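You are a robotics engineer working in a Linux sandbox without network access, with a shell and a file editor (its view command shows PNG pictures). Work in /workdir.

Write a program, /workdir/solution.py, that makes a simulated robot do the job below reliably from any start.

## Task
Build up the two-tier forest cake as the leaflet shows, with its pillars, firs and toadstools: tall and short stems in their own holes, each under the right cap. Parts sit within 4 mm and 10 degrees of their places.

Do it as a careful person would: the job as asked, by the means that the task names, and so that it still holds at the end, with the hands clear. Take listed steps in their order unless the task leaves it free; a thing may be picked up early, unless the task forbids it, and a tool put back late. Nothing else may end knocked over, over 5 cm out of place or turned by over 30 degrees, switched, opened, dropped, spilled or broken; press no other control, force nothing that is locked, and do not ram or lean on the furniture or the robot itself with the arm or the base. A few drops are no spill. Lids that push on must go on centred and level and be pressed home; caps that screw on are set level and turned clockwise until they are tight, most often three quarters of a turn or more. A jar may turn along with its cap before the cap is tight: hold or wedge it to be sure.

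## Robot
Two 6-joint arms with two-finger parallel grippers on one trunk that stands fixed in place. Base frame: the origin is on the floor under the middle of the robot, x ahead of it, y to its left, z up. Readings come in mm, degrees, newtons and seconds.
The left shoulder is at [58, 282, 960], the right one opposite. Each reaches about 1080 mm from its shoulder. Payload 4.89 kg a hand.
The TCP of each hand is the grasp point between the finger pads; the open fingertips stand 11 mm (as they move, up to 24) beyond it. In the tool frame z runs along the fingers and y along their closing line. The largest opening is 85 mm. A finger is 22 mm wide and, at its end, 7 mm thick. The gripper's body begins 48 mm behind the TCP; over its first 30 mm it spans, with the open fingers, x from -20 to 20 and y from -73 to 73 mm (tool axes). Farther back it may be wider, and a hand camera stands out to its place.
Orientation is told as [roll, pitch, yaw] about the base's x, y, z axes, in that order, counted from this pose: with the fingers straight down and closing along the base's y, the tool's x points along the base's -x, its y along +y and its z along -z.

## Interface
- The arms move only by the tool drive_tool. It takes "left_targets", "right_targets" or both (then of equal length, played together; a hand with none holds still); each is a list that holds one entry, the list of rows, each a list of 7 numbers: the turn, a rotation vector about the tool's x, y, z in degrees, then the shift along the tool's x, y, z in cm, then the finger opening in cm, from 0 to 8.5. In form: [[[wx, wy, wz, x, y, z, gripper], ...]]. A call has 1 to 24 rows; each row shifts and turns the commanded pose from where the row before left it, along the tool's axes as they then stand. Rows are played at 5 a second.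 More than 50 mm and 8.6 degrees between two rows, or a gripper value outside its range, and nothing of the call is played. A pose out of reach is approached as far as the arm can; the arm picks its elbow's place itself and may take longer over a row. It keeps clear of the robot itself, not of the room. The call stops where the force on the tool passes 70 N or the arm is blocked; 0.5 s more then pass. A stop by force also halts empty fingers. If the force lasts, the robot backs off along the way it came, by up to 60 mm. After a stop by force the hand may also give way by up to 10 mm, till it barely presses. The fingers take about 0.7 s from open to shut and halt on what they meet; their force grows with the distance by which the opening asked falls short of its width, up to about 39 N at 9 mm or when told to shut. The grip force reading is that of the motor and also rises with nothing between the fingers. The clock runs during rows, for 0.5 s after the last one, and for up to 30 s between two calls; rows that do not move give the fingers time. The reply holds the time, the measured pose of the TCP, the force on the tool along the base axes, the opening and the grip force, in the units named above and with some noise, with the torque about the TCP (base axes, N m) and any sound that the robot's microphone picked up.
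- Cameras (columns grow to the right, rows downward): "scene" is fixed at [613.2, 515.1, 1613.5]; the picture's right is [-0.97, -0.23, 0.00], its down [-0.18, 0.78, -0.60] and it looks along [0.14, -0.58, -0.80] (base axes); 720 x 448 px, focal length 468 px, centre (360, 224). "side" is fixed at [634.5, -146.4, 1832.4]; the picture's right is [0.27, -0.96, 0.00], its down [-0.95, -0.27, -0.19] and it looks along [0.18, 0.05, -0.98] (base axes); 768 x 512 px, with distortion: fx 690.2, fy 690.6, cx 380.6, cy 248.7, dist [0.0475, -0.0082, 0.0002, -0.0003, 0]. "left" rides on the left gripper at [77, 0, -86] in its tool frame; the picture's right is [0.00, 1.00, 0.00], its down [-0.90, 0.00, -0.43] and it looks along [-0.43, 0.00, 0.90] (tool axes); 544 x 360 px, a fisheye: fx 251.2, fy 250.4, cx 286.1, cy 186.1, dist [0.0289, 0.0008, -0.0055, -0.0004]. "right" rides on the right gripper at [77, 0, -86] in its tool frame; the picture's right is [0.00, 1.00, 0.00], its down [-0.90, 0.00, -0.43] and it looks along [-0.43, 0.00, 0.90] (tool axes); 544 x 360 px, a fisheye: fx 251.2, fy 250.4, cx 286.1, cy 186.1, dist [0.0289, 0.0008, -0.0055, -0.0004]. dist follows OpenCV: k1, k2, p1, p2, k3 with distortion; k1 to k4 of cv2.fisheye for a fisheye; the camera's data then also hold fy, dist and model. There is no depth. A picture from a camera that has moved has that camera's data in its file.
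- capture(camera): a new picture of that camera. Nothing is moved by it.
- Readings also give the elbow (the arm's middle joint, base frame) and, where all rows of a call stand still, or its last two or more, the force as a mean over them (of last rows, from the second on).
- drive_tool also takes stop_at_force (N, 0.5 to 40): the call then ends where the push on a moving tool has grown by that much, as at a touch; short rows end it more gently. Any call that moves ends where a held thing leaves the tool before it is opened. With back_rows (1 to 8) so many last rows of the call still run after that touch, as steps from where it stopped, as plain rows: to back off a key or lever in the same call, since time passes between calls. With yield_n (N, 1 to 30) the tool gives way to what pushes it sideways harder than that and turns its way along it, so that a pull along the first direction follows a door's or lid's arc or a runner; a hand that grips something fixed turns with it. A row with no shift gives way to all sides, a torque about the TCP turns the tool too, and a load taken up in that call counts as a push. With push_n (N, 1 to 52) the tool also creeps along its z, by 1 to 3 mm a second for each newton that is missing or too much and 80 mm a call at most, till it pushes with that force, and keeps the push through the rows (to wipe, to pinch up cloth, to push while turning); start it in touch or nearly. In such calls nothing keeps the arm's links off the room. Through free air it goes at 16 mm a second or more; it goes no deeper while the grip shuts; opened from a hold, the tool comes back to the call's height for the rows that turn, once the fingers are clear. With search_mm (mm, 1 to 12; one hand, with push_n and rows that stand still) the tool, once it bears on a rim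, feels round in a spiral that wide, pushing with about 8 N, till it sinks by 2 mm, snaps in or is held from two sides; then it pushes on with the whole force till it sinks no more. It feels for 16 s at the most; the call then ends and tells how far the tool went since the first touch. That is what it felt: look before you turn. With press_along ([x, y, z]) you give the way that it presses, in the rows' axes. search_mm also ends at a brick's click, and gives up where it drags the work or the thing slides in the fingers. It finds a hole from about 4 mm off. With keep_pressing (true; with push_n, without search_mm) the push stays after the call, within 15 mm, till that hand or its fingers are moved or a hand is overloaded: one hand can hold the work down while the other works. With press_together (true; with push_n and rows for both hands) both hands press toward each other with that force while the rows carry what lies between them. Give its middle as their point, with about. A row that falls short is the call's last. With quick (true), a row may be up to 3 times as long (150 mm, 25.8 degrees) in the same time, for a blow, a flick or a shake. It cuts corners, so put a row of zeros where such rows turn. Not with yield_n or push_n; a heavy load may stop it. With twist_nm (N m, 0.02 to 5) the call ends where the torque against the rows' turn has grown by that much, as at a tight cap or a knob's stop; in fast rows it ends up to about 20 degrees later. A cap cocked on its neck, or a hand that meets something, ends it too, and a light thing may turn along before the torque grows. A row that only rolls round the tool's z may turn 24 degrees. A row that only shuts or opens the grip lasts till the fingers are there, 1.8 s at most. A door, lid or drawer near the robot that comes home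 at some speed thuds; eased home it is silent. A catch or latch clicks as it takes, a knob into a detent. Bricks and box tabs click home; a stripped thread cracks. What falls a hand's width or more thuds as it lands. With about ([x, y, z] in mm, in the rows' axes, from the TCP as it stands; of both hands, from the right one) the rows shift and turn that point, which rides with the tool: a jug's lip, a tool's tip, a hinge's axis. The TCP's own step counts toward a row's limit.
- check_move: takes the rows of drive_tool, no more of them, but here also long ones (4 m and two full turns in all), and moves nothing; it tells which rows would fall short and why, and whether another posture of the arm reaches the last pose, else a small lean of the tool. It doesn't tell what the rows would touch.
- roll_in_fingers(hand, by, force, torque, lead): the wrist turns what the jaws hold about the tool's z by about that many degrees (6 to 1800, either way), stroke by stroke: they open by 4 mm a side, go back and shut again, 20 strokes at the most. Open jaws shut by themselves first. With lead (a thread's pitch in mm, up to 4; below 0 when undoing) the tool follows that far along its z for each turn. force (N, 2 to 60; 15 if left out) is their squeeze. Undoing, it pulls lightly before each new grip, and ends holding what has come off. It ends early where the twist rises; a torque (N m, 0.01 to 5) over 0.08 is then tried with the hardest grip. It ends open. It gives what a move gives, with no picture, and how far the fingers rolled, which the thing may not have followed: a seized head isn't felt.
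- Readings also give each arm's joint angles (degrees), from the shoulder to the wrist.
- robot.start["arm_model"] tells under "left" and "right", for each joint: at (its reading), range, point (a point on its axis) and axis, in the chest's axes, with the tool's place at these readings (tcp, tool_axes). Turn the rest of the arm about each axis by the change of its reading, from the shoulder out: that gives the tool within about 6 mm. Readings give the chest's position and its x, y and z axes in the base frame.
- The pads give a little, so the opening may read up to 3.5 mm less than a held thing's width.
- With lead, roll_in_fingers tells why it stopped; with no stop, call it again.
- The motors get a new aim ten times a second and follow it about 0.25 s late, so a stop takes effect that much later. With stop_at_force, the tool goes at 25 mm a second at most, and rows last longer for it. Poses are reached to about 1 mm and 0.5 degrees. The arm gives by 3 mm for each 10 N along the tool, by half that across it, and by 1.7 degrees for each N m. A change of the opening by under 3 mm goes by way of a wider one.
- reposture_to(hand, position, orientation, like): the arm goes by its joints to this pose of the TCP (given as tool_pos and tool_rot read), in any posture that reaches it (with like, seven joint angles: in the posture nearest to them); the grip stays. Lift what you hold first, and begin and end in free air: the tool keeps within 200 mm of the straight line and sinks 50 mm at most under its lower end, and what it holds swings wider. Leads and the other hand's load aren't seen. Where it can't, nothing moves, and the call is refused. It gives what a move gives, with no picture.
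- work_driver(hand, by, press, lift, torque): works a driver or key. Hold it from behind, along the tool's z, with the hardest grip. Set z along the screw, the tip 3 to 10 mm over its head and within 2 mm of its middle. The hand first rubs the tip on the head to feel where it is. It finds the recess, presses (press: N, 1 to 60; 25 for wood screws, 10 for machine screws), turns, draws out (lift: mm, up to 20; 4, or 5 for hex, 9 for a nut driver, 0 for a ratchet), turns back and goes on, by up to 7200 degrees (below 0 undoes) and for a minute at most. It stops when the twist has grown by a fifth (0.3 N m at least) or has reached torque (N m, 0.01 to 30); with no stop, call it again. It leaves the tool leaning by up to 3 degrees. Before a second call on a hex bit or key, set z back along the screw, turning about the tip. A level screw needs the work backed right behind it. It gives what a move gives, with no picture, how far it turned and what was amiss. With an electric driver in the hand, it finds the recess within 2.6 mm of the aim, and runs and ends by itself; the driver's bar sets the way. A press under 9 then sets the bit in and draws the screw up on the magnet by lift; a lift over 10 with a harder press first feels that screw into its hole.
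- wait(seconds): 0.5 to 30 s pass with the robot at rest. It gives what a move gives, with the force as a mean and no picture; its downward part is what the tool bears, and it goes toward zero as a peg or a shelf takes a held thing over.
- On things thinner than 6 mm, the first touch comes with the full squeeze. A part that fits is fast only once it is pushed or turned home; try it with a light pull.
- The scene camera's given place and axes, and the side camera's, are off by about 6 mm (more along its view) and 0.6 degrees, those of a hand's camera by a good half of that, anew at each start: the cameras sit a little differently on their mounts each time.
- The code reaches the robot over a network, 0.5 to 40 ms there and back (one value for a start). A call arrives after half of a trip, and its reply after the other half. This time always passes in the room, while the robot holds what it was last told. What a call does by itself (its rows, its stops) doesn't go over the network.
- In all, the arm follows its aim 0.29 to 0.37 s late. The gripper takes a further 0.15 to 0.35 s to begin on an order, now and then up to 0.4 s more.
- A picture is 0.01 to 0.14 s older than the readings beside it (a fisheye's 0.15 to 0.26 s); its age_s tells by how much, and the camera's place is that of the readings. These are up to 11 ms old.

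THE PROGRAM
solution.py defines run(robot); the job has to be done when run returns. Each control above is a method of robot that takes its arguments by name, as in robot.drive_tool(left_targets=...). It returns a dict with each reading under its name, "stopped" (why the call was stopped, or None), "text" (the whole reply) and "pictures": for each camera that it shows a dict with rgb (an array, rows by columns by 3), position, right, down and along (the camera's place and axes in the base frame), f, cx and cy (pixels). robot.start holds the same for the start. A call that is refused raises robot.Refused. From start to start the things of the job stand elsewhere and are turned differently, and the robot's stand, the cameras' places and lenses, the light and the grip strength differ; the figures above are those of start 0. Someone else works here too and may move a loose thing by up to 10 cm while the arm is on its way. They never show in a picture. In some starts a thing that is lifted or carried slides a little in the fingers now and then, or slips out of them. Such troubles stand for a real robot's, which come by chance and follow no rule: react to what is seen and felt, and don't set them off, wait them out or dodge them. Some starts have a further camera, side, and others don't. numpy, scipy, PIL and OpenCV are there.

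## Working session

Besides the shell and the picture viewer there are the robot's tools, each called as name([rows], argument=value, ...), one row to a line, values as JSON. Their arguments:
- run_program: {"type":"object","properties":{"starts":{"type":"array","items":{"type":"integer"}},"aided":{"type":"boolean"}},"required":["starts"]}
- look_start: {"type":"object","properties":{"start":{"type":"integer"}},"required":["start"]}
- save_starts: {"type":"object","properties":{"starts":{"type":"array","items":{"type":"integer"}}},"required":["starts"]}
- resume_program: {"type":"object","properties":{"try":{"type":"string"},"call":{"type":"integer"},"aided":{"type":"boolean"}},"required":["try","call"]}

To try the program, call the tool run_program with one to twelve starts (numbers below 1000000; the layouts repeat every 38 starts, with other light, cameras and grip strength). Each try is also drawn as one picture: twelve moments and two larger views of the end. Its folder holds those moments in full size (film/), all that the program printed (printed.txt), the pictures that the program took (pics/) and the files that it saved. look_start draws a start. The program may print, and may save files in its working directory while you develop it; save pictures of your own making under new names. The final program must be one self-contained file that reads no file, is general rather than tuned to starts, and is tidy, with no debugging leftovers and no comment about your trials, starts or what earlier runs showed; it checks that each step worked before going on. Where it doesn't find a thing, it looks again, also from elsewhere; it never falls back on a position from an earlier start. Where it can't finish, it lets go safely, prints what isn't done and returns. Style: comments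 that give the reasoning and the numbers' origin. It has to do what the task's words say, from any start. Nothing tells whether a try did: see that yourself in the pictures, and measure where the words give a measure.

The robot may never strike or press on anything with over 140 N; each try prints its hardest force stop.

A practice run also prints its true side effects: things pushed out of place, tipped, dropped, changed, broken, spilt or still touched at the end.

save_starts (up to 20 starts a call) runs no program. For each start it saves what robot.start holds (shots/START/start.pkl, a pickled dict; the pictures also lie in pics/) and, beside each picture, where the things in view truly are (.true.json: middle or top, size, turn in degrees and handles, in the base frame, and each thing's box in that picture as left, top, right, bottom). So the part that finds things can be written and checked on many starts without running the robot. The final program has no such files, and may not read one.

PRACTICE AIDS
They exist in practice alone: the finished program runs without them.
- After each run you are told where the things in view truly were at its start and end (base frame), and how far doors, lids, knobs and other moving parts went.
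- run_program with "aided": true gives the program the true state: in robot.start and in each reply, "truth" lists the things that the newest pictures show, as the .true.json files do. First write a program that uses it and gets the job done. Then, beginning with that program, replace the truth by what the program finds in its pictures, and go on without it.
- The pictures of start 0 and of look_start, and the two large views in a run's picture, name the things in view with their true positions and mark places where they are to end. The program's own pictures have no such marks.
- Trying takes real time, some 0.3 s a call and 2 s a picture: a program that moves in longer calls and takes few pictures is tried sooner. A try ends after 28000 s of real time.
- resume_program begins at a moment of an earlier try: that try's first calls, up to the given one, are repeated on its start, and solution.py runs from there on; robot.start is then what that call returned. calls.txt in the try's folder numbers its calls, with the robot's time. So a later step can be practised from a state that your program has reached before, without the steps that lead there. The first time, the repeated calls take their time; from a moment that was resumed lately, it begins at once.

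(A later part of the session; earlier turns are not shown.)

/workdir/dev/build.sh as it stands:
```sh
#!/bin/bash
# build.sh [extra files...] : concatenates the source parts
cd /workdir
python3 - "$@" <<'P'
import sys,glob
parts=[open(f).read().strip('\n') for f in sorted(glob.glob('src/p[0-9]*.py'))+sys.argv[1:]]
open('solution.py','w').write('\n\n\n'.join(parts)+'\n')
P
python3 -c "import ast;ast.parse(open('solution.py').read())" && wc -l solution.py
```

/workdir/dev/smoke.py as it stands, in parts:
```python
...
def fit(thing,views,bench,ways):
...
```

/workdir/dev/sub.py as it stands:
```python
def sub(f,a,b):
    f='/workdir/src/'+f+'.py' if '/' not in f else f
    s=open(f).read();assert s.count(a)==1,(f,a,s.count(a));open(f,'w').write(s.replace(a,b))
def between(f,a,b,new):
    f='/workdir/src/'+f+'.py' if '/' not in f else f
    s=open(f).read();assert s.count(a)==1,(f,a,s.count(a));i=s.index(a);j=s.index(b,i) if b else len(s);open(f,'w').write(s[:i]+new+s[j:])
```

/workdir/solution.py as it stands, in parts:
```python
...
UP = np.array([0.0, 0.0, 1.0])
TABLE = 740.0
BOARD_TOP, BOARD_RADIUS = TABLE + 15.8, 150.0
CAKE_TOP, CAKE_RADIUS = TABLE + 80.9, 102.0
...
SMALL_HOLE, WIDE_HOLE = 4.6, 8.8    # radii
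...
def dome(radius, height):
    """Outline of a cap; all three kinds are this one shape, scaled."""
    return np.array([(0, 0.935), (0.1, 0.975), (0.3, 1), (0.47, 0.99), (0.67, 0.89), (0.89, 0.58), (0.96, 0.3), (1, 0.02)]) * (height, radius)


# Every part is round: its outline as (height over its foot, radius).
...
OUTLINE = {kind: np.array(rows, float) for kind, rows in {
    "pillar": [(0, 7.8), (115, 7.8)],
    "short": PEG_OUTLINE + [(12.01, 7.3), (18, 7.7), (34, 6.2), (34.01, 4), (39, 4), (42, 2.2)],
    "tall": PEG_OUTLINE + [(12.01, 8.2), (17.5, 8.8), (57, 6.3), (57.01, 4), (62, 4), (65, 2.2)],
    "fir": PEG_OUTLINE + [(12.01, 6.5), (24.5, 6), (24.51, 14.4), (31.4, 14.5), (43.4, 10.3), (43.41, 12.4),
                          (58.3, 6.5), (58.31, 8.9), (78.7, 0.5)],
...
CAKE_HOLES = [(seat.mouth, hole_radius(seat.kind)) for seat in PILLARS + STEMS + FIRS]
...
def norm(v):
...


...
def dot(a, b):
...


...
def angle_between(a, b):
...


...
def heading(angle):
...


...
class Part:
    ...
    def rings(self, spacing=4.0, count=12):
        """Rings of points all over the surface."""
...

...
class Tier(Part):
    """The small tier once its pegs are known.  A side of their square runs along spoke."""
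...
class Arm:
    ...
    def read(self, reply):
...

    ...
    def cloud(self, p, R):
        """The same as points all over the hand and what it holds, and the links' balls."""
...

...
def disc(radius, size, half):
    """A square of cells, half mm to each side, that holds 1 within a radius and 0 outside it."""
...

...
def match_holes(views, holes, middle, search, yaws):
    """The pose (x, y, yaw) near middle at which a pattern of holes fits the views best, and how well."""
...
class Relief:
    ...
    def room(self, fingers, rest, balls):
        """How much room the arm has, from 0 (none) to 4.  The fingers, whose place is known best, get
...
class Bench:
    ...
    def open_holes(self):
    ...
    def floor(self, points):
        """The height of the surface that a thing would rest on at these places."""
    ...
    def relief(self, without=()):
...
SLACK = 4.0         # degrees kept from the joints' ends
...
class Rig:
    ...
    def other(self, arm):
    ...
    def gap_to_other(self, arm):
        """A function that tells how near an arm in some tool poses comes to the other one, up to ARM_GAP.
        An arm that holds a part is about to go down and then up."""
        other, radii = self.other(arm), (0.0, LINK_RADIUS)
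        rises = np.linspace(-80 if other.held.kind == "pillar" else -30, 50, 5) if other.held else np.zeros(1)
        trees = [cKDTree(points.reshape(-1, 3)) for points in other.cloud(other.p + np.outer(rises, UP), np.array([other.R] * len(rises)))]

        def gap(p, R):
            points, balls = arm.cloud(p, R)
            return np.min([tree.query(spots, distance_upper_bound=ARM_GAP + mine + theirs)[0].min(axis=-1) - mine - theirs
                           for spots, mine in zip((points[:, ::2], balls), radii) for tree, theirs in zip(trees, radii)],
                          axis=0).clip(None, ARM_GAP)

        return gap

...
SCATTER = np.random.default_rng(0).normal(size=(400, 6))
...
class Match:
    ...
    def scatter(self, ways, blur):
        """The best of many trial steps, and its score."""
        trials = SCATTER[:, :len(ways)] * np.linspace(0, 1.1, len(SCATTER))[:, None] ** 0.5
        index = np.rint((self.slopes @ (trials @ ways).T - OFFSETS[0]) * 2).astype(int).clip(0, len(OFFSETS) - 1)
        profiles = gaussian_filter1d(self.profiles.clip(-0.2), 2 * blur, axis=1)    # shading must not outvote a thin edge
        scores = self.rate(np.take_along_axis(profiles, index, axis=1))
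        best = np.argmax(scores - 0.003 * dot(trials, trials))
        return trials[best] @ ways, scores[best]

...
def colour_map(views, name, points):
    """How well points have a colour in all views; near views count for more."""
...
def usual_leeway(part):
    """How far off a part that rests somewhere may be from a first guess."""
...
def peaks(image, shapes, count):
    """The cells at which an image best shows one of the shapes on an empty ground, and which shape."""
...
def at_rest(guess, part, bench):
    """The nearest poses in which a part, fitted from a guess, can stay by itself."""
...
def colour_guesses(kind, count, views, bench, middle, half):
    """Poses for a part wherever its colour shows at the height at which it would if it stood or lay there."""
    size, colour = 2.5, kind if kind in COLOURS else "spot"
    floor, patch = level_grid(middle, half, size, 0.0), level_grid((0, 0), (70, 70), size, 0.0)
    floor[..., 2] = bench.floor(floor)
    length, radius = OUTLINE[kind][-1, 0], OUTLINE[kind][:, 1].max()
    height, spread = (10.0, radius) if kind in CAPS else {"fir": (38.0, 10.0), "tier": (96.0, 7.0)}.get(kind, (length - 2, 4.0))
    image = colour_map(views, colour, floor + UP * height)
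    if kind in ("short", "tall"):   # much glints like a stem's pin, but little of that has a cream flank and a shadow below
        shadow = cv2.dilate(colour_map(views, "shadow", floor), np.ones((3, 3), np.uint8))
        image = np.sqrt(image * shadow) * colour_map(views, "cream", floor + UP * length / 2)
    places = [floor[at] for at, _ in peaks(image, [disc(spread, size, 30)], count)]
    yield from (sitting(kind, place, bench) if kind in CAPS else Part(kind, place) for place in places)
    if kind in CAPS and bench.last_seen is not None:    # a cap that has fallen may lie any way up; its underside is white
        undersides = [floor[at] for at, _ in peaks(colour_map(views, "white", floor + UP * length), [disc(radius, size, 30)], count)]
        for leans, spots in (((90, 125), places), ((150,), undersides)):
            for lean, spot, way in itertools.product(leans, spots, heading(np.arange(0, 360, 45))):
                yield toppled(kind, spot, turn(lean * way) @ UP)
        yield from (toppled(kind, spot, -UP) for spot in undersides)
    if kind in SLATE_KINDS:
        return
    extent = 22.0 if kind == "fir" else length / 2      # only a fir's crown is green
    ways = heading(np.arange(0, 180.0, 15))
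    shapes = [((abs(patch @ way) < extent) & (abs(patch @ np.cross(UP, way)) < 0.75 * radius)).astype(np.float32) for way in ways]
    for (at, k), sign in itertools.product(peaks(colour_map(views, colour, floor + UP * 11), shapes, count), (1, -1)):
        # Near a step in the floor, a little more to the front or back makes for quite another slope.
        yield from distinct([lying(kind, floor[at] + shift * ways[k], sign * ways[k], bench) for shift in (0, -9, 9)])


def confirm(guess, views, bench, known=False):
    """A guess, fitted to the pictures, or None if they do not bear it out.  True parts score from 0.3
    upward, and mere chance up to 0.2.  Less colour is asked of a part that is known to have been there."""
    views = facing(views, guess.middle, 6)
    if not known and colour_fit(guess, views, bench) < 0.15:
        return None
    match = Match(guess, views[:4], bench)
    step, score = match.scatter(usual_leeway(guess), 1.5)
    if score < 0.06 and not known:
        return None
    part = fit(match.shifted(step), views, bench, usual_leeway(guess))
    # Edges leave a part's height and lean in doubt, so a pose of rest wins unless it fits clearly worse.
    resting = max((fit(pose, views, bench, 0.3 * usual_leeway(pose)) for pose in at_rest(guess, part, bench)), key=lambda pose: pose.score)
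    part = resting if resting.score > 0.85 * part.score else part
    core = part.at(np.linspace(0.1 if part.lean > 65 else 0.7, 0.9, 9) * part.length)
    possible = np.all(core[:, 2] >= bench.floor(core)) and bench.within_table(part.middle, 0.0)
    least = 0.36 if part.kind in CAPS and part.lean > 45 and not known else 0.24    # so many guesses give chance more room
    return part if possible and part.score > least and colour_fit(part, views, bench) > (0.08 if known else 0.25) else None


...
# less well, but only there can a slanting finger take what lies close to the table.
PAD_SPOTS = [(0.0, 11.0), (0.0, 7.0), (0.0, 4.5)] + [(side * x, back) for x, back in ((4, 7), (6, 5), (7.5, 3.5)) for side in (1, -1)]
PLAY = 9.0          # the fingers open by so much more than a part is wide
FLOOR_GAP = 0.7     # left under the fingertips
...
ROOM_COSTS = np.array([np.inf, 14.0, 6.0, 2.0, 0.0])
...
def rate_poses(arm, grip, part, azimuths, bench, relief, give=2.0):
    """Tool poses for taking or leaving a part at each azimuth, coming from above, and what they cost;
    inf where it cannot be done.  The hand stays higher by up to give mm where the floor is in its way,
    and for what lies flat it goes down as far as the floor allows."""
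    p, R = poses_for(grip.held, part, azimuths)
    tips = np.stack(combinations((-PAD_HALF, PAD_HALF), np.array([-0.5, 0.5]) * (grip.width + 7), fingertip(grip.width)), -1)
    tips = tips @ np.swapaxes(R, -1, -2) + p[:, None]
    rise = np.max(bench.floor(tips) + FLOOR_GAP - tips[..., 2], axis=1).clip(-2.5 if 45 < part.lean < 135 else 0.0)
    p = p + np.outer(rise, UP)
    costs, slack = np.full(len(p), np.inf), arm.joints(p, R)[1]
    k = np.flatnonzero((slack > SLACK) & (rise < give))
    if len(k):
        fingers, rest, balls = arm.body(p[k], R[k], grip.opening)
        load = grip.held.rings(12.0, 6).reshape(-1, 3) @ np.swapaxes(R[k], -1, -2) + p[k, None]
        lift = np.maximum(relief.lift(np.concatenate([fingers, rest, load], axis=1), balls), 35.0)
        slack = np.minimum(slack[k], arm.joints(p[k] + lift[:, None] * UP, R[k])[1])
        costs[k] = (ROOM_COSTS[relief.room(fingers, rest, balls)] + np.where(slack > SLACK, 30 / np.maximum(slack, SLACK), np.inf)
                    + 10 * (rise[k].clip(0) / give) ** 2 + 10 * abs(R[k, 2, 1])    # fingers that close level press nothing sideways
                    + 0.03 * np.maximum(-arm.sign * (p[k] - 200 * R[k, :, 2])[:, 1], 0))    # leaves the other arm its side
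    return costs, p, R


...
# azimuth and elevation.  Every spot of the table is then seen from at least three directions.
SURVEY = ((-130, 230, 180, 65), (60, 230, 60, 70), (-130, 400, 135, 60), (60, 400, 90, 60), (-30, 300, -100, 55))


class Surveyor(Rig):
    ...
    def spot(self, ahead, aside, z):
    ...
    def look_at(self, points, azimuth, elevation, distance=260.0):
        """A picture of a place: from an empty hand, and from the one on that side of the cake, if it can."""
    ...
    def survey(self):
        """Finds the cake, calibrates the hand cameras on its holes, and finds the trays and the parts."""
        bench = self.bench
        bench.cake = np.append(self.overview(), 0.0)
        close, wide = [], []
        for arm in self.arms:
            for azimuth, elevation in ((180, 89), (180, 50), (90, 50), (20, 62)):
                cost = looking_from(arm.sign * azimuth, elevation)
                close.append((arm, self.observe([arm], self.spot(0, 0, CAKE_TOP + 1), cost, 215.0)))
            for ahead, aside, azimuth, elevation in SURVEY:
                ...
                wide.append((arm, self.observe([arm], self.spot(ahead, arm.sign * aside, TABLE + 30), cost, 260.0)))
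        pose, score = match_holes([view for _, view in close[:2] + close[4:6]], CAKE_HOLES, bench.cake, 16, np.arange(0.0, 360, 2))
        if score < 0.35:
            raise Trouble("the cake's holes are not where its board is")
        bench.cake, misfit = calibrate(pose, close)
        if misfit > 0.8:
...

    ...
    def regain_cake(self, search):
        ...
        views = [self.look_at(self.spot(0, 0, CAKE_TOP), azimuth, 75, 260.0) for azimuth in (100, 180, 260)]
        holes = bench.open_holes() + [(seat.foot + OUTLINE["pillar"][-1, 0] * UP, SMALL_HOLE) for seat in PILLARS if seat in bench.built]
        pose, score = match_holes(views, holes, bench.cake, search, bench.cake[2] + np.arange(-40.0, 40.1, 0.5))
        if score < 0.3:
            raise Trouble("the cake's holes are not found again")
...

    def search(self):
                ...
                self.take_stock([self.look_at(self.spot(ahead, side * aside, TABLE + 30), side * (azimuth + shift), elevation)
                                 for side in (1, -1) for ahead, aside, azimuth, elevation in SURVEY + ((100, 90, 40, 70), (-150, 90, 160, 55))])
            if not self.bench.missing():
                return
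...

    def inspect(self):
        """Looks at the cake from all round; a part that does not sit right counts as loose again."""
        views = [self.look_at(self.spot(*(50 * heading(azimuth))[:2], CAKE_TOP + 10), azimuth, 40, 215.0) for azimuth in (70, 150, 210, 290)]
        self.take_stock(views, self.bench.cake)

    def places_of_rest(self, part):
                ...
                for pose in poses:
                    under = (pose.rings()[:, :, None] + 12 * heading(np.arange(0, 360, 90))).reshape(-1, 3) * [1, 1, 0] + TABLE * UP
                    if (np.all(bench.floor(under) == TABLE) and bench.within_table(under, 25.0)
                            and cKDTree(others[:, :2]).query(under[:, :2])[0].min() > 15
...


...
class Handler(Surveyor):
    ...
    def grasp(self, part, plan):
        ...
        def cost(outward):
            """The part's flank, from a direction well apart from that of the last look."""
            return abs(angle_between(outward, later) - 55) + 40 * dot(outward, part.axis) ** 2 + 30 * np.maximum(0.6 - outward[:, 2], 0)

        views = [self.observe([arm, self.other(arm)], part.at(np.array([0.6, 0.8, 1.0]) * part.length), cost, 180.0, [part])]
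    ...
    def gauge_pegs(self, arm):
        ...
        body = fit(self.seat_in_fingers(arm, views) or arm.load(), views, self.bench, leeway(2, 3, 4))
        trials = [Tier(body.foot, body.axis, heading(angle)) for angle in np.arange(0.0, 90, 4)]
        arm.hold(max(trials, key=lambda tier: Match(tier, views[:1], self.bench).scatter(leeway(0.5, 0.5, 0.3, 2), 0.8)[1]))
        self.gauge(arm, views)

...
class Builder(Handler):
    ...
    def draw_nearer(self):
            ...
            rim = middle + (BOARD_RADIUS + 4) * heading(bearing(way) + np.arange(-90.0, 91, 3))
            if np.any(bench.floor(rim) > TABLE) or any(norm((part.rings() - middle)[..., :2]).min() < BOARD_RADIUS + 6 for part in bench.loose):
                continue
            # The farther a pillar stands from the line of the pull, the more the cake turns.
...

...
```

```bash
cd /workdir && cp solution.py /tmp/before.py && cat > dev/e.py <<'P'
exec(open('/workdir/dev/sub.py').read())
sub('p1_base','''    return np.array([(0, 0.935), (0.1, 0.975), (0.3, 1), (0.47, 0.99), (0.67, 0.89), (0.89, 0.58), (0.96, 0.3), (1, 0.02)]) * (height, radius)
''','''    return np.array([(0, 0.935), (0.1, 0.975), (0.3, 1), (0.47, 0.99),
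                     (0.67, 0.89), (0.89, 0.58), (0.96, 0.3), (1, 0.02)]) * (height, radius)
''')
sub('p4_bench','''        trees = [cKDTree(points.reshape(-1, 3)) for points in other.cloud(other.p + np.outer(rises, UP), np.array([other.R] * len(rises)))]
''','''        trees = [cKDTree(points.reshape(-1, 3))
                 for points in other.cloud(other.p + np.outer(rises, UP), np.array([other.R] * len(rises)))]
''')
sub('p5_find','''        undersides = [floor[at] for at, _ in peaks(colour_map(views, "white", floor + UP * length), [disc(radius, size, 30)], count)]
''','''        undersides = [floor[at] for at, _ in peaks(colour_map(views, "white", floor + UP * length),
                                                   [disc(radius, size, 30)], count)]
''')
sub('p5_find','''    resting = max((fit(pose, views, bench, 0.3 * usual_leeway(pose)) for pose in at_rest(guess, part, bench)), key=lambda pose: pose.score)
''','''    resting = max((fit(pose, views, bench, 0.3 * usual_leeway(pose)) for pose in at_rest(guess, part, bench)),
                  key=lambda pose: pose.score)
''')
sub('p6_plan','''PAD_SPOTS = [(0.0, 11.0), (0.0, 7.0), (0.0, 4.5)] + [(side * x, back) for x, back in ((4, 7), (6, 5), (7.5, 3.5)) for side in (1, -1)]
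''','''PAD_SPOTS = ([(0.0, 11.0), (0.0, 7.0), (0.0, 4.5)]
             + [(side * x, back) for x, back in ((4, 7), (6, 5), (7.5, 3.5)) for side in (1, -1)])
''')
sub('p6_plan','''        costs[k] = (ROOM_COSTS[relief.room(fingers, rest, balls)] + np.where(slack > SLACK, 30 / np.maximum(slack, SLACK), np.inf)
                    + 10 * (rise[k].clip(0) / give) ** 2 + 10 * abs(R[k, 2, 1])    # fingers that close level press nothing sideways
''','''        costs[k] = (ROOM_COSTS[relief.room(fingers, rest, balls)]
                    + np.where(slack > SLACK, 30 / np.maximum(slack, SLACK), np.inf)
                    + 10 * (rise[k].clip(0) / give) ** 2
                    + 10 * abs(R[k, 2, 1])      # fingers that close level press nothing sideways
''')
sub('p7_job','''        pose, score = match_holes([view for _, view in close[:2] + close[4:6]], CAKE_HOLES, bench.cake, 16, np.arange(0.0, 360, 2))
''','''        pose, score = match_holes([view for _, view in close[:2] + close[4:6]], CAKE_HOLES, bench.cake,
                                  16, np.arange(0.0, 360, 2))
''')
sub('p7_job','''        holes = bench.open_holes() + [(seat.foot + OUTLINE["pillar"][-1, 0] * UP, SMALL_HOLE) for seat in PILLARS if seat in bench.built]
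''','''        holes = bench.open_holes() + [(seat.foot + OUTLINE["pillar"][-1, 0] * UP, SMALL_HOLE)
                                      for seat in PILLARS if seat in bench.built]
''')
sub('p7_job','''                                 for side in (1, -1) for ahead, aside, azimuth, elevation in SURVEY + ((100, 90, 40, 70), (-150, 90, 160, 55))])
''','''                                 for side in (1, -1) for ahead, aside, azimuth, elevation in SURVEY + ROUND_CAKE])
''')
sub('p7_job','''(-30, 300, -100, 55))
''','''(-30, 300, -100, 55))
ROUND_CAKE = ((100, 90, 40, 70), (-150, 90, 160, 55))       # further looks, for a part that has fallen
''')
sub('p7_job','''        views = [self.look_at(self.spot(*(50 * heading(azimuth))[:2], CAKE_TOP + 10), azimuth, 40, 215.0) for azimuth in (70, 150, 210, 290)]
''','''        views = [self.look_at(self.spot(*(50 * heading(azimuth))[:2], CAKE_TOP + 10), azimuth, 40, 215.0)
                 for azimuth in (70, 150, 210, 290)]
''')
sub('p7_job','''                    under = (pose.rings()[:, :, None] + 12 * heading(np.arange(0, 360, 90))).reshape(-1, 3) * [1, 1, 0] + TABLE * UP
''','''                    around = pose.rings()[:, :, None] + 12 * heading(np.arange(0, 360, 90))
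                    under = around.reshape(-1, 3) * [1, 1, 0] + TABLE * UP
''')
sub('p7_job','''            return abs(angle_between(outward, later) - 55) + 40 * dot(outward, part.axis) ** 2 + 30 * np.maximum(0.6 - outward[:, 2], 0)
''','''            return (abs(angle_between(outward, later) - 55) + 40 * dot(outward, part.axis) ** 2
                    + 30 * np.maximum(0.6 - outward[:, 2], 0))
''')
sub('p7_job','''            if np.any(bench.floor(rim) > TABLE) or any(norm((part.rings() - middle)[..., :2]).min() < BOARD_RADIUS + 6 for part in bench.loose):
''','''            if (np.any(bench.floor(rim) > TABLE)
                    or any(norm((part.rings() - middle)[..., :2]).min() < BOARD_RADIUS + 6 for part in bench.loose)):
''')
sub('p5_find','The best of many trial steps, and its score.','The best of many random steps, and its score.')
sub('p5_find','''        trials = SCATTER''','''        steps = SCATTER''')
sub('p5_find','''(trials @ ways).T''','''(steps @ ways).T''')
sub('p5_find','''dot(trials, trials))
        return trials[best]''','''dot(steps, steps))
        return steps[best]''')
sub('p7_job','''        trials = [Tier(''','''        guesses = [Tier(''')
sub('p7_job','''max(trials, key''','''max(guesses, key''')
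P
python3 dev/e.py && dev/build.sh dev/rec.py && timeout 570 python3 dev/smoke.py 020_start209 2>&1 | grep -v '^$' | tail -12; dev/build.sh; rm -rf src_v7; cp -r src src_v7; tail -15 solution.py
```

```text
2223 solution.py
short r -10@24(-4,7) 20 | short r 60@26(6,5) 28 | fir l -50@28(0,7) 29 | fir r -50@58(-8,4) 30 | fir r -10@58(0,5) 27 | 020_start209 518 2875 130
2171 solution.py
                    self.empty(arm)
                self.park(arm)
            except Trouble as trouble:
                print("Trouble:", trouble)


def run(robot):
    builder = Builder(robot)
    try:
        builder.build()
    except Stuck as reason:
        print("Stopped:", reason)
    builder.withdraw()
    left = [seat.kind for seat in SEATS if seat not in builder.bench.built]
    print("Not built in: " + ", ".join(left) if left else "The cake is built.")
```

run_program(starts=[266,268,269,270,271,272,273,274,275,276], aided=false)

```text
start 266: the program ran to its end; ended at 1367 s after 905 calls; force stops 0; side effects: none; picture: runs/027_start266/film.png
truly, at the start (base frame, mm): forest cake middle [828.0, -118.0, 780.0], turned 2.0 degrees; cake pillar middle [898.0, 230.0, 801.0], turned -90.0 degrees; cake pillar middle [898.0, 180.0, 801.0], turned -90.0 degrees; cake pillar middle [898.0, 130.0, 801.0], turned -90.0 degrees; cake pillar middle [898.0, 80.0, 801.0], turned -90.0 degrees; small cake tier middle [913.0, -388.0, 791.0], turned 65.0 degrees; tall toadstool stem middle [798.0, 180.0, 788.0], turned -90.0 degrees; red toadstool cap middle [758.0, -317.0, 756.0], turned 76.0 degrees; short toadstool stem middle [738.0, 288.0, 761.0], turned -96.0 degrees; yellow toadstool cap middle [657.0, -398.0, 759.0], turned -83.0 degrees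; short toadstool stem middle [748.0, 80.0, 777.0], turned -90.0 degrees; brown toadstool cap middle [732.0, -454.0, 758.0], turned -83.0 degrees; tall toadstool stem middle [798.0, 80.0, 788.0], turned -90.0 degrees; yellow toadstool cap middle [664.0, -462.0, 759.0], turned -83.0 degrees; short toadstool stem middle [748.0, 130.0, 777.0], turned -90.0 degrees; brown toadstool cap middle [649.0, -335.0, 758.0], turned -83.0 degrees
truly, at the end (base frame, mm): forest cake middle [828.0, -118.0, 780.0], turned 2.0 degrees; cake pillar middle [854.0, -60.0, 815.0], turned -97.0 degrees; cake pillar middle [798.0, -62.0, 815.0], turned -98.0 degrees; cake pillar middle [800.0, -117.0, 815.0], turned -68.0 degrees; cake pillar middle [856.0, -115.0, 815.0], turned -75.0 degrees; small cake tier middle [827.0, -89.0, 912.0], turned 92.0 degrees; tall toadstool stem middle [755.0, -154.0, 841.0], turned -60.0 degrees; red toadstool cap middle [828.0, -89.0, 966.0], turned 112.0 degrees; short toadstool stem middle [800.0, -195.0, 830.0], turned -48.0 degrees; yellow toadstool cap middle [902.0, -148.0, 877.0], turned 52.0 degrees; short toadstool stem middle [749.0, -218.0, 765.0], turned -90.0 degrees; brown toadstool cap middle [861.0, -194.0, 853.0], turned -99.0 degrees; tall toadstool stem middle [903.0, -149.0, 841.0], turned -45.0 degrees; yellow toadstool cap middle [800.0, -195.0, 854.0], turned -24.0 degrees; short toadstool stem middle [861.0, -193.0, 830.0], turned -145.0 degrees; brown toadstool cap middle [749.0, -218.0, 788.0], turned -149.0 degrees
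The cake is built.

start 268: the program ran to its end; ended at 1367 s after 923 calls; force stops 0; side effects: none; picture: runs/027_start268/film.png
truly, at the start (base frame, mm): forest cake middle [807.0, -75.0, 780.0], turned -94.0 degrees; cake pillar middle [898.0, 280.0, 801.0], turned -90.0 degrees; cake pillar middle [898.0, 230.0, 801.0], turned -90.0 degrees; cake pillar middle [898.0, 180.0, 801.0], turned -90.0 degrees; cake pillar middle [898.0, 130.0, 801.0], turned -90.0 degrees; small cake tier middle [877.0, -361.0, 791.0], turned -170.0 degrees; tall toadstool stem middle [798.0, 230.0, 788.0], turned -90.0 degrees; red toadstool cap middle [733.0, -312.0, 758.0], turned -86.0 degrees; short toadstool stem middle [767.0, 356.0, 761.0], turned 164.0 degrees; yellow toadstool cap middle [669.0, -381.0, 759.0], turned -86.0 degrees; short toadstool stem middle [705.0, 134.0, 761.0], turned -27.0 degrees; brown toadstool cap middle [741.0, -440.0, 758.0], turned -86.0 degrees; tall toadstool stem middle [798.0, 130.0, 788.0], turned -90.0 degrees; yellow toadstool cap middle [673.0, -445.0, 759.0], turned -86.0 degrees; short toadstool stem middle [714.0, 188.0, 761.0], turned -41.0 degrees; brown toadstool cap middle [665.0, -317.0, 758.0], turned -86.0 degrees
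truly, at the end (base frame, mm): forest cake middle [807.0, -75.0, 780.0], turned -94.0 degrees; cake pillar middle [863.0, -107.0, 815.0], turned -128.0 degrees; cake pillar middle [866.0, -51.0, 815.0], turned -90.0 degrees; cake pillar middle [810.0, -48.0, 815.0], turned -120.0 degrees; cake pillar middle [807.0, -103.0, 815.0], turned 172.0 degrees; small cake tier middle [836.0, -77.0, 912.0], turned 176.0 degrees; tall toadstool stem middle [779.0, 1.0, 841.0], turned -165.0 degrees; red toadstool cap middle [778.0, 1.0, 876.0], turned -26.0 degrees; short toadstool stem middle [715.0, 14.0, 765.0], turned 74.0 degrees; yellow toadstool cap middle [734.0, -39.0, 854.0], turned -76.0 degrees; short toadstool stem middle [729.0, -100.0, 830.0], turned -93.0 degrees; brown toadstool cap middle [716.0, 14.0, 788.0], turned -40.0 degrees; tall toadstool stem middle [769.0, -146.0, 841.0], turned -76.0 degrees; yellow toadstool cap middle [768.0, -146.0, 877.0], turned -28.0 degrees; short toadstool stem middle [734.0, -39.0, 830.0], turned 4.0 degrees; brown toadstool cap middle [729.0, -100.0, 853.0], turned -19.0 degrees
Trouble: a yellow is no longer where it was
The cake is built.

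start 269: the program ran to its end; ended at 1381 s after 919 calls; force stops 0; side effects: none; picture: runs/027_start269/film.png
truly, at the start (base frame, mm): forest cake middle [866.0, -148.0, 780.0], turned -93.0 degrees; cake pillar middle [932.0, 274.0, 801.0], turned -77.0 degrees; cake pillar middle [943.0, 226.0, 801.0], turned -77.0 degrees; cake pillar middle [955.0, 177.0, 801.0], turned -77.0 degrees; cake pillar middle [966.0, 128.0, 801.0], turned -77.0 degrees; small cake tier middle [1015.0, -402.0, 791.0], turned -81.0 degrees; tall toadstool stem middle [846.0, 203.0, 788.0], turned -77.0 degrees; red toadstool cap middle [833.0, -405.0, 758.0], turned -91.0 degrees; short toadstool stem middle [774.0, 277.0, 761.0], turned -131.0 degrees; yellow toadstool cap middle [765.0, -469.0, 759.0], turned -91.0 degrees; short toadstool stem middle [793.0, 51.0, 761.0], turned -158.0 degrees; brown toadstool cap middle [847.0, -546.0, 758.0], turned 117.0 degrees; tall toadstool stem middle [883.0, 41.0, 748.0], turned -167.0 degrees; yellow toadstool cap middle [752.0, -559.0, 759.0], turned 65.0 degrees; short toadstool stem middle [809.0, 143.0, 777.0], turned -77.0 degrees; brown toadstool cap middle [744.0, -397.0, 758.0], turned 69.0 degrees
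truly, at the end (base frame, mm): forest cake middle [866.0, -148.0, 780.0], turned -93.0 degrees; cake pillar middle [867.0, -176.0, 816.0], turned -130.0 degrees; cake pillar middle [870.0, -120.0, 815.0], turned -122.0 degrees; cake pillar middle [926.0, -123.0, 815.0], turned -174.0 degrees; cake pillar middle [923.0, -179.0, 815.0], turned -137.0 degrees; small cake tier middle [897.0, -150.0, 912.0], turned -93.0 degrees; tall toadstool stem middle [836.0, -73.0, 841.0], turned -136.0 degrees; red toadstool cap middle [897.0, -150.0, 966.0], turned -121.0 degrees; short toadstool stem middle [792.0, -115.0, 830.0], turned 56.0 degrees; yellow toadstool cap middle [830.0, -221.0, 877.0], turned -53.0 degrees; short toadstool stem middle [791.0, -175.0, 830.0], turned -160.0 degrees; brown toadstool cap middle [791.0, -176.0, 853.0], turned 169.0 degrees; tall toadstool stem middle [829.0, -221.0, 841.0], turned 10.0 degrees; yellow toadstool cap middle [792.0, -114.0, 854.0], turned 109.0 degrees; short toadstool stem middle [772.0, -62.0, 765.0], turned -136.0 degrees; brown toadstool cap middle [771.0, -63.0, 788.0], turned 84.0 degrees
The cake is built.

start 270: the program ran to its end; ended at 1334 s after 899 calls; force stops 0; side effects: none; picture: runs/027_start270/film.png
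truly, at the start (base frame, mm): forest cake middle [832.0, -66.0, 780.0], turned -92.0 degrees; cake pillar middle [898.0, 280.0, 801.0], turned -90.0 degrees; cake pillar middle [898.0, 230.0, 801.0], turned -90.0 degrees; cake pillar middle [898.0, 180.0, 801.0], turned -90.0 degrees; cake pillar middle [898.0, 130.0, 801.0], turned -90.0 degrees; small cake tier middle [961.0, -334.0, 791.0], turned -65.0 degrees; tall toadstool stem middle [798.0, 230.0, 788.0], turned -90.0 degrees; red toadstool cap middle [749.0, -285.0, 758.0], turned -86.0 degrees; short toadstool stem middle [715.0, 368.0, 761.0], turned 80.0 degrees; yellow toadstool cap middle [685.0, -353.0, 759.0], turned -86.0 degrees; short toadstool stem middle [693.0, 129.0, 747.0], turned -102.0 degrees; brown toadstool cap middle [777.0, -419.0, 758.0], turned 3.0 degrees; tall toadstool stem middle [798.0, 130.0, 788.0], turned -90.0 degrees; yellow toadstool cap middle [689.0, -417.0, 759.0], turned -86.0 degrees; short toadstool stem middle [705.0, 174.0, 761.0], turned -76.0 degrees; brown toadstool cap middle [636.0, -287.0, 754.0], turned -79.0 degrees
truly, at the end (base frame, mm): forest cake middle [832.0, -66.0, 780.0], turned -92.0 degrees; cake pillar middle [889.0, -95.0, 815.0], turned -120.0 degrees; cake pillar middle [891.0, -39.0, 815.0], turned -82.0 degrees; cake pillar middle [834.0, -37.0, 815.0], turned -113.0 degrees; cake pillar middle [833.0, -94.0, 815.0], turned 180.0 degrees; small cake tier middle [861.0, -66.0, 912.0], turned -92.0 degrees; tall toadstool stem middle [801.0, 10.0, 841.0], turned -112.0 degrees; red toadstool cap middle [802.0, 10.0, 876.0], turned -104.0 degrees; short toadstool stem middle [737.0, 20.0, 765.0], turned -53.0 degrees; yellow toadstool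 cap middle [797.0, -139.0, 877.0], turned -35.0 degrees; short toadstool stem middle [756.0, -94.0, 830.0], turned 167.0 degrees; brown toadstool cap middle [736.0, 20.0, 788.0], turned -158.0 degrees; tall toadstool stem middle [797.0, -139.0, 841.0], turned -83.0 degrees; yellow toadstool cap middle [758.0, -34.0, 854.0], turned 9.0 degrees; short toadstool stem middle [758.0, -34.0, 830.0], turned -38.0 degrees; brown toadstool cap middle [757.0, -94.0, 853.0], turned -128.0 degrees
The cake is built.

start 271: the program ran to its end; ended at 1321 s after 913 calls; force stops 0; side effects: none; picture: runs/027_start271/film.png
truly, at the start (base frame, mm): forest cake middle [813.0, -85.0, 780.0], turned -90.0 degrees; cake pillar middle [917.0, 330.0, 801.0], turned -62.0 degrees; cake pillar middle [941.0, 286.0, 801.0], turned -62.0 degrees; cake pillar middle [964.0, 242.0, 801.0], turned -62.0 degrees; cake pillar middle [987.0, 197.0, 801.0], turned -62.0 degrees; small cake tier middle [883.0, -359.0, 791.0], turned 66.0 degrees; tall toadstool stem middle [852.0, 239.0, 788.0], turned -62.0 degrees; red toadstool cap middle [744.0, -304.0, 758.0], turned -94.0 degrees; short toadstool stem middle [785.0, 260.0, 777.0], turned -62.0 degrees; yellow toadstool cap middle [671.0, -363.0, 759.0], turned -94.0 degrees; short toadstool stem middle [889.0, 108.0, 761.0], turned 7.0 degrees; brown toadstool cap middle [757.0, -440.0, 758.0], turned 174.0 degrees; tall toadstool stem middle [899.0, 151.0, 788.0], turned -62.0 degrees; yellow toadstool cap middle [701.0, -488.0, 751.0], turned 6.0 degrees; short toadstool stem middle [704.0, 186.0, 761.0], turned -11.0 degrees; brown toadstool cap middle [668.0, -289.0, 758.0], turned 112.0 degrees
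truly, at the end (base frame, mm): forest cake middle [813.0, -85.0, 780.0], turned -90.0 degrees; cake pillar middle [871.0, -113.0, 815.0], turned -107.0 degrees; cake pillar middle [871.0, -58.0, 815.0], turned -99.0 degrees; cake pillar middle [815.0, -57.0, 815.0], turned -100.0 degrees; cake pillar middle [815.0, -113.0, 815.0], turned -153.0 degrees; small cake tier middle [843.0, -85.0, 912.0], turned 89.0 degrees; tall toadstool stem middle [780.0, -11.0, 841.0], turned -130.0 degrees; red toadstool cap middle [780.0, -11.0, 876.0], turned -39.0 degrees; short toadstool stem middle [738.0, -116.0, 830.0], turned -63.0 degrees; yellow toadstool cap middle [738.0, -54.0, 854.0], turned -47.0 degrees; short toadstool stem middle [737.0, -54.0, 830.0], turned -47.0 degrees; brown toadstool cap middle [716.0, -2.0, 788.0], turned 11.0 degrees; tall toadstool stem middle [779.0, -159.0, 841.0], turned -33.0 degrees; yellow toadstool cap middle [779.0, -159.0, 877.0], turned 72.0 degrees; short toadstool stem middle [716.0, -3.0, 765.0], turned 44.0 degrees; brown toadstool cap middle [737.0, -116.0, 853.0], turned 104.0 degrees
Trouble: a yellow is no longer where it was
The cake is built.

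start 272: the program ran to its end; ended at 1485 s after 977 calls; force stops 0; side effects: none; picture: runs/027_start272/film.png
truly, at the start (base frame, mm): forest cake middle [796.0, -198.0, 780.0], turned -87.0 degrees; cake pillar middle [898.0, 180.0, 801.0], turned -90.0 degrees; cake pillar middle [898.0, 130.0, 801.0], turned -90.0 degrees; cake pillar middle [898.0, 80.0, 801.0], turned -90.0 degrees; cake pillar middle [898.0, 30.0, 801.0], turned -90.0 degrees; small cake tier middle [958.0, -470.0, 791.0], turned -96.0 degrees; tall toadstool stem middle [798.0, 130.0, 788.0], turned -90.0 degrees; red toadstool cap middle [736.0, -414.0, 758.0], turned -72.0 degrees; short toadstool stem middle [781.0, 235.0, 747.0], turned -1.0 degrees; yellow toadstool cap middle [691.0, -496.0, 759.0], turned -72.0 degrees; short toadstool stem middle [748.0, 30.0, 777.0], turned -90.0 degrees; brown toadstool cap middle [775.0, -536.0, 758.0], turned -72.0 degrees; tall toadstool stem middle [807.0, -8.0, 772.0], turned -136.0 degrees; yellow toadstool cap middle [711.0, -557.0, 759.0], turned -72.0 degrees; short toadstool stem middle [748.0, 80.0, 777.0], turned -90.0 degrees; brown toadstool cap middle [671.0, -435.0, 758.0], turned -72.0 degrees
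truly, at the end (base frame, mm): forest cake middle [796.0, -198.0, 780.0], turned -87.0 degrees; cake pillar middle [796.0, -169.0, 815.0], turned -142.0 degrees; cake pillar middle [853.0, -167.0, 815.0], turned -164.0 degrees; cake pillar middle [855.0, -223.0, 815.0], turned -82.0 degrees; cake pillar middle [799.0, -225.0, 815.0], turned -68.0 degrees; small cake tier middle [826.0, -195.0, 912.0], turned -88.0 degrees; tall toadstool stem middle [759.0, -125.0, 841.0], turned -119.0 degrees; red toadstool cap middle [827.0, -195.0, 965.0], turned -95.0 degrees; short toadstool stem middle [720.0, -170.0, 830.0], turned -168.0 degrees; yellow toadstool cap middle [721.0, -170.0, 854.0], turned -74.0 degrees; short toadstool stem middle [695.0, -120.0, 765.0], turned 136.0 degrees; brown toadstool cap middle [695.0, -119.0, 788.0], turned 180.0 degrees; tall toadstool stem middle [766.0, -273.0, 841.0], turned -128.0 degrees; yellow toadstool cap middle [766.0, -273.0, 877.0], turned -73.0 degrees; short toadstool stem middle [723.0, -231.0, 830.0], turned -114.0 degrees; brown toadstool cap middle [723.0, -232.0, 853.0], turned -74.0 degrees
Trouble: the right arm did not get to its goal: stopped in row 3 (right hand): the held thing left the tool; the commanded pose is now the measured one
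Trouble: the brown has slipped out of the fingers
Trouble: the fir is not seen where it was put
The cake is built.

start 273: the program ran to its end; ended at 1283 s after 862 calls; force stops 0; side effects: none; picture: runs/027_start273/film.png
truly, at the start (base frame, mm): forest cake middle [831.0, -45.0, 780.0], turned -94.0 degrees; cake pillar middle [900.0, 313.0, 801.0], turned -87.0 degrees; cake pillar middle [902.0, 263.0, 801.0], turned -87.0 degrees; cake pillar middle [905.0, 213.0, 801.0], turned -87.0 degrees; cake pillar middle [907.0, 163.0, 801.0], turned -87.0 degrees; small cake tier middle [1083.0, -249.0, 791.0], turned -84.0 degrees; tall toadstool stem middle [803.0, 259.0, 788.0], turned -87.0 degrees; red toadstool cap middle [777.0, -291.0, 758.0], turned -86.0 degrees; short toadstool stem middle [776.0, 424.0, 761.0], turned 112.0 degrees; yellow toadstool cap middle [713.0, -359.0, 759.0], turned -86.0 degrees; short toadstool stem middle [757.0, 157.0, 777.0], turned -87.0 degrees; brown toadstool cap middle [786.0, -418.0, 758.0], turned -86.0 degrees; tall toadstool stem middle [807.0, 159.0, 788.0], turned -87.0 degrees; yellow toadstool cap middle [718.0, -423.0, 759.0], turned -86.0 degrees; short toadstool stem middle [755.0, 207.0, 777.0], turned -87.0 degrees; brown toadstool cap middle [709.0, -295.0, 758.0], turned -86.0 degrees
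truly, at the end (base frame, mm): forest cake middle [831.0, -45.0, 780.0], turned -94.0 degrees; cake pillar middle [831.0, -73.0, 815.0], turned -102.0 degrees; cake pillar middle [835.0, -17.0, 815.0], turned -132.0 degrees; cake pillar middle [891.0, -20.0, 815.0], turned -170.0 degrees; cake pillar middle [887.0, -76.0, 815.0], turned -162.0 degrees; small cake tier middle [861.0, -47.0, 912.0], turned -94.0 degrees; tall toadstool stem middle [804.0, 32.0, 841.0], turned -162.0 degrees; red toadstool cap middle [805.0, 31.0, 876.0], turned -100.0 degrees; short toadstool stem middle [739.0, 44.0, 765.0], turned 19.0 degrees; yellow toadstool cap middle [793.0, -117.0, 877.0], turned -32.0 degrees; short toadstool stem middle [754.0, -70.0, 830.0], turned -117.0 degrees; brown toadstool cap middle [739.0, 44.0, 788.0], turned -10.0 degrees; tall toadstool stem middle [793.0, -116.0, 841.0], turned -87.0 degrees; yellow toadstool cap middle [758.0, -9.0, 854.0], turned -123.0 degrees; short toadstool stem middle [759.0, -10.0, 830.0], turned -132.0 degrees; brown toadstool cap middle [755.0, -70.0, 853.0], turned -21.0 degrees
The cake is built.

start 274: the program ran to its end; ended at 1256 s after 864 calls; force stops 0; side effects: none; picture: runs/027_start274/film.png
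truly, at the start (base frame, mm): forest cake middle [836.0, -136.0, 780.0], turned -82.0 degrees; cake pillar middle [884.0, 228.0, 801.0], turned -89.0 degrees; cake pillar middle [885.0, 178.0, 801.0], turned -89.0 degrees; cake pillar middle [886.0, 128.0, 801.0], turned -89.0 degrees; cake pillar middle [888.0, 78.0, 801.0], turned -89.0 degrees; small cake tier middle [940.0, -431.0, 791.0], turned -85.0 degrees; tall toadstool stem middle [785.0, 176.0, 788.0], turned -89.0 degrees; red toadstool cap middle [776.0, -386.0, 758.0], turned -107.0 degrees; short toadstool stem middle [760.0, 285.0, 761.0], turned -94.0 degrees; yellow toadstool cap middle [692.0, -427.0, 759.0], turned -107.0 degrees; short toadstool stem middle [738.0, 75.0, 777.0], turned -89.0 degrees; brown toadstool cap middle [738.0, -508.0, 758.0], turned -107.0 degrees; tall toadstool stem middle [788.0, 76.0, 788.0], turned -89.0 degrees; yellow toadstool cap middle [673.0, -488.0, 759.0], turned -107.0 degrees; short toadstool stem middle [698.0, 122.0, 761.0], turned 129.0 degrees; brown toadstool cap middle [711.0, -365.0, 758.0], turned -107.0 degrees
truly, at the end (base frame, mm): forest cake middle [836.0, -136.0, 780.0], turned -82.0 degrees; cake pillar middle [889.0, -100.0, 815.0], turned -119.0 degrees; cake pillar middle [833.0, -107.0, 815.0], turned -148.0 degrees; cake pillar middle [842.0, -163.0, 815.0], turned -74.0 degrees; cake pillar middle [897.0, -155.0, 815.0], turned -127.0 degrees; small cake tier middle [865.0, -132.0, 912.0], turned -82.0 degrees; tall toadstool stem middle [793.0, -67.0, 841.0], turned -112.0 degrees; red toadstool cap middle [793.0, -67.0, 876.0], turned -108.0 degrees; short toadstool stem middle [727.0, -68.0, 765.0], turned 157.0 degrees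; yellow toadstool cap middle [814.0, -214.0, 877.0], turned -54.0 degrees; short toadstool stem middle [758.0, -116.0, 830.0], turned -92.0 degrees; brown toadstool cap middle [766.0, -177.0, 853.0], turned -108.0 degrees; tall toadstool stem middle [813.0, -214.0, 841.0], turned -67.0 degrees; yellow toadstool cap middle [758.0, -116.0, 854.0], turned -99.0 degrees; short toadstool stem middle [765.0, -177.0, 830.0], turned 93.0 degrees; brown toadstool cap middle [727.0, -68.0, 788.0], turned 57.0 degrees
The cake is built.

start 275: the program ran to its end; ended at 1343 s after 907 calls; force stops 0; side effects: none; picture: runs/027_start275/film.png
truly, at the start (base frame, mm): forest cake middle [779.0, -176.0, 780.0], turned -88.0 degrees; cake pillar middle [935.0, 179.0, 801.0], turned -87.0 degrees; cake pillar middle [938.0, 129.0, 801.0], turned -87.0 degrees; cake pillar middle [940.0, 79.0, 801.0], turned -87.0 degrees; cake pillar middle [942.0, 29.0, 801.0], turned -87.0 degrees; small cake tier middle [885.0, -435.0, 791.0], turned 147.0 degrees; tall toadstool stem middle [838.0, 124.0, 788.0], turned -87.0 degrees; red toadstool cap middle [724.0, -438.0, 758.0], turned -82.0 degrees; short toadstool stem middle [723.0, 219.0, 761.0], turned -121.0 degrees; yellow toadstool cap middle [666.0, -512.0, 759.0], turned -82.0 degrees; short toadstool stem middle [792.0, 22.0, 777.0], turned -87.0 degrees; brown toadstool cap middle [743.0, -565.0, 758.0], turned -82.0 degrees; tall toadstool stem middle [842.0, 24.0, 788.0], turned -87.0 degrees; yellow toadstool cap middle [676.0, -575.0, 759.0], turned -82.0 degrees; short toadstool stem middle [790.0, 72.0, 777.0], turned -87.0 degrees; brown toadstool cap middle [657.0, -448.0, 758.0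], turned -82.0 degrees
truly, at the end (base frame, mm): forest cake middle [779.0, -176.0, 780.0], turned -88.0 degrees; cake pillar middle [780.0, -147.0, 815.0], turned -133.0 degrees; cake pillar middle [836.0, -145.0, 815.0], turned -173.0 degrees; cake pillar middle [782.0, -203.0, 815.0], turned -65.0 degrees; cake pillar middle [838.0, -201.0, 815.0], turned -95.0 degrees; small cake tier middle [810.0, -174.0, 912.0], turned 92.0 degrees; tall toadstool stem middle [743.0, -102.0, 841.0], turned -126.0 degrees; red toadstool cap middle [810.0, -174.0, 965.0], turned -43.0 degrees; short toadstool stem middle [679.0, -97.0, 765.0], turned 96.0 degrees; yellow toadstool cap middle [748.0, -251.0, 877.0], turned -80.0 degrees; short toadstool stem middle [706.0, -208.0, 830.0], turned -73.0 degrees; brown toadstool cap middle [679.0, -97.0, 788.0], turned -5.0 degrees; tall toadstool stem middle [748.0, -250.0, 841.0], turned -66.0 degrees; yellow toadstool cap middle [704.0, -148.0, 854.0], turned 9.0 degrees; short toadstool stem middle [704.0, -148.0, 830.0], turned -58.0 degrees; brown toadstool cap middle [706.0, -208.0, 853.0], turned -81.0 degrees
Trouble: the right arm did not get to its goal: stopped in row 8 (right hand): the held thing left the tool; the commanded pose is now the measured one
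Trouble: the red has slipped out of the fingers
The cake is built.

start 276: the program ran to its end; ended at 1280 s after 872 calls; force stops 0; side effects: none; picture: runs/027_start276/film.png
truly, at the start (base frame, mm): forest cake middle [813.0, 15.0, 780.0], turned -90.0 degrees; cake pillar middle [898.0, 380.0, 801.0], turned -90.0 degrees; cake pillar middle [898.0, 330.0, 801.0], turned -90.0 degrees; cake pillar middle [898.0, 280.0, 801.0], turned -90.0 degrees; cake pillar middle [898.0, 230.0, 801.0], turned -90.0 degrees; small cake tier middle [974.0, -254.0, 791.0], turned 76.0 degrees; tall toadstool stem middle [798.0, 330.0, 788.0], turned -90.0 degrees; red toadstool cap middle [839.0, -261.0, 758.0], turned -90.0 degrees; short toadstool stem middle [695.0, 377.0, 747.0], turned 105.0 degrees; yellow toadstool cap middle [771.0, -326.0, 759.0], turned -90.0 degrees; short toadstool stem middle [729.0, 190.0, 761.0], turned -94.0 degrees; brown toadstool cap middle [839.0, -389.0, 758.0], turned -90.0 degrees; tall toadstool stem middle [798.0, 230.0, 788.0], turned -90.0 degrees; yellow toadstool cap middle [665.0, -272.0, 751.0], turned -68.0 degrees; short toadstool stem middle [693.0, 280.0, 747.0], turned -94.0 degrees; brown toadstool cap middle [746.0, -270.0, 758.0], turned 48.0 degrees
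truly, at the end (base frame, mm): forest cake middle [813.0, 15.0, 780.0], turned -90.0 degrees; cake pillar middle [814.0, -13.0, 815.0], turned -90.0 degrees; cake pillar middle [870.0, 43.0, 815.0], turned -90.0 degrees; cake pillar middle [815.0, 43.0, 815.0], turned -120.0 degrees; cake pillar middle [870.0, -13.0, 815.0], turned -150.0 degrees; small cake tier middle [843.0, 15.0, 912.0], turned 90.0 degrees; tall toadstool stem middle [779.0, 89.0, 841.0], turned -90.0 degrees; red toadstool cap middle [843.0, 14.0, 965.0], turned -112.0 degrees; short toadstool stem middle [737.0, 45.0, 830.0], turned 96.0 degrees; yellow toadstool cap middle [780.0, -59.0, 877.0], turned -67.0 degrees; short toadstool stem middle [715.0, 96.0, 765.0], turned 161.0 degrees; brown toadstool cap middle [738.0, -16.0, 853.0], turned -75.0 degrees; tall toadstool stem middle [779.0, -59.0, 841.0], turned 157.0 degrees; yellow toadstool cap middle [737.0, 45.0, 854.0], turned 171.0 degrees; short toadstool stem middle [738.0, -16.0, 830.0], turned 143.0 degrees; brown toadstool cap middle [715.0, 96.0, 788.0], turned 17.0 degrees
The cake is built.
```

```bash
cd /workdir && ls runs/027_start266 | head -20 && ls runs/027_start266/film && ls runs/027_start266/pics | tail -8 && cat dev/ends.py && cmp solution.py runs/027_start266/solution.py; for s in 266 268 269 270 271 272 273 274 275 276; do echo == $s; cat runs/027_start$s/printed.txt | grep -v '^$' | cut -c1-200; done
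```

```text
calls.txt
film
film.png
pics
printed.txt
solution.py
00_0s.png
01_40s.png
02_98s.png
03_153s.png
04_215s.png
05_338s.png
06_469s.png
07_717s.png
08_843s.png
09_994s.png
10_1224s.png
11_1367s.png
951_left.json
951_left.png
955_left.json
955_left.png
960_right.json
960_right.png
964_right.json
964_right.png
# ends.py BATCH... : the last inspection's pictures of each run, as one sheet
exec(open('/workdir/dev/look.py').read())
import sys
rows=[]
for d in sorted(sum([glob.glob(f'/workdir/runs/{b}*/log.pk') for b in sys.argv[1:]],[])):
    r=Run(d.split('/')[-2]);ims=[]
    for k in (r.caps[-3],r.caps[-2]):
        v=r.view(k);c=r.rig(k).bench.cake
        # a pinhole view of the cake from the camera's place
        aim=unit(np.array([c[0],c[1],840.])-v.eye);right=unit(np.cross(aim,UP));down=np.cross(aim,right)
        u,w=np.meshgrid(np.linspace(-1,1,300),np.linspace(-1,1,300));s=205/norm(np.array([c[0],c[1],840.])-v.eye)
        px=v.project(v.eye+100*(aim+s*(u[...,None]*right+w[...,None]*down))).astype(np.float32)
        ims.append(bright(cv2.remap(v.picture['rgb'],px,None,cv2.INTER_CUBIC)))
    im=np.hstack(ims);cv2.putText(im,d.split('start')[1].split('/')[0],(4,18),0,.6,(255,0,255),2);rows.append(im)
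while len(rows)%2: rows.append(0*rows[0])
cv2.imwrite('/workdir/v/a.png',np.vstack([np.hstack(rows[k:k+2]) for k in range(0,len(rows),2)])[...,::-1])
== 266
The cake is built.
== 268
Trouble: a yellow is no longer where it was
The cake is built.
== 269
The cake is built.
== 270
The cake is built.
== 271
Trouble: a yellow is no longer where it was
The cake is built.
== 272
Trouble: the right arm did not get to its goal: stopped in row 3 (right hand): the held thing left the tool; the commanded pose is now the measured one
Trouble: the brown has slipped out of the fingers
Trouble: the fir is not seen where it was put
The cake is built.
== 273
The cake is built.
== 274
The cake is built.
== 275
Trouble: the right arm did not get to its goal: stopped in row 8 (right hand): the held thing left the tool; the commanded pose is now the measured one
Trouble: the red has slipped out of the fingers
The cake is built.
== 276
The cake is built.
```

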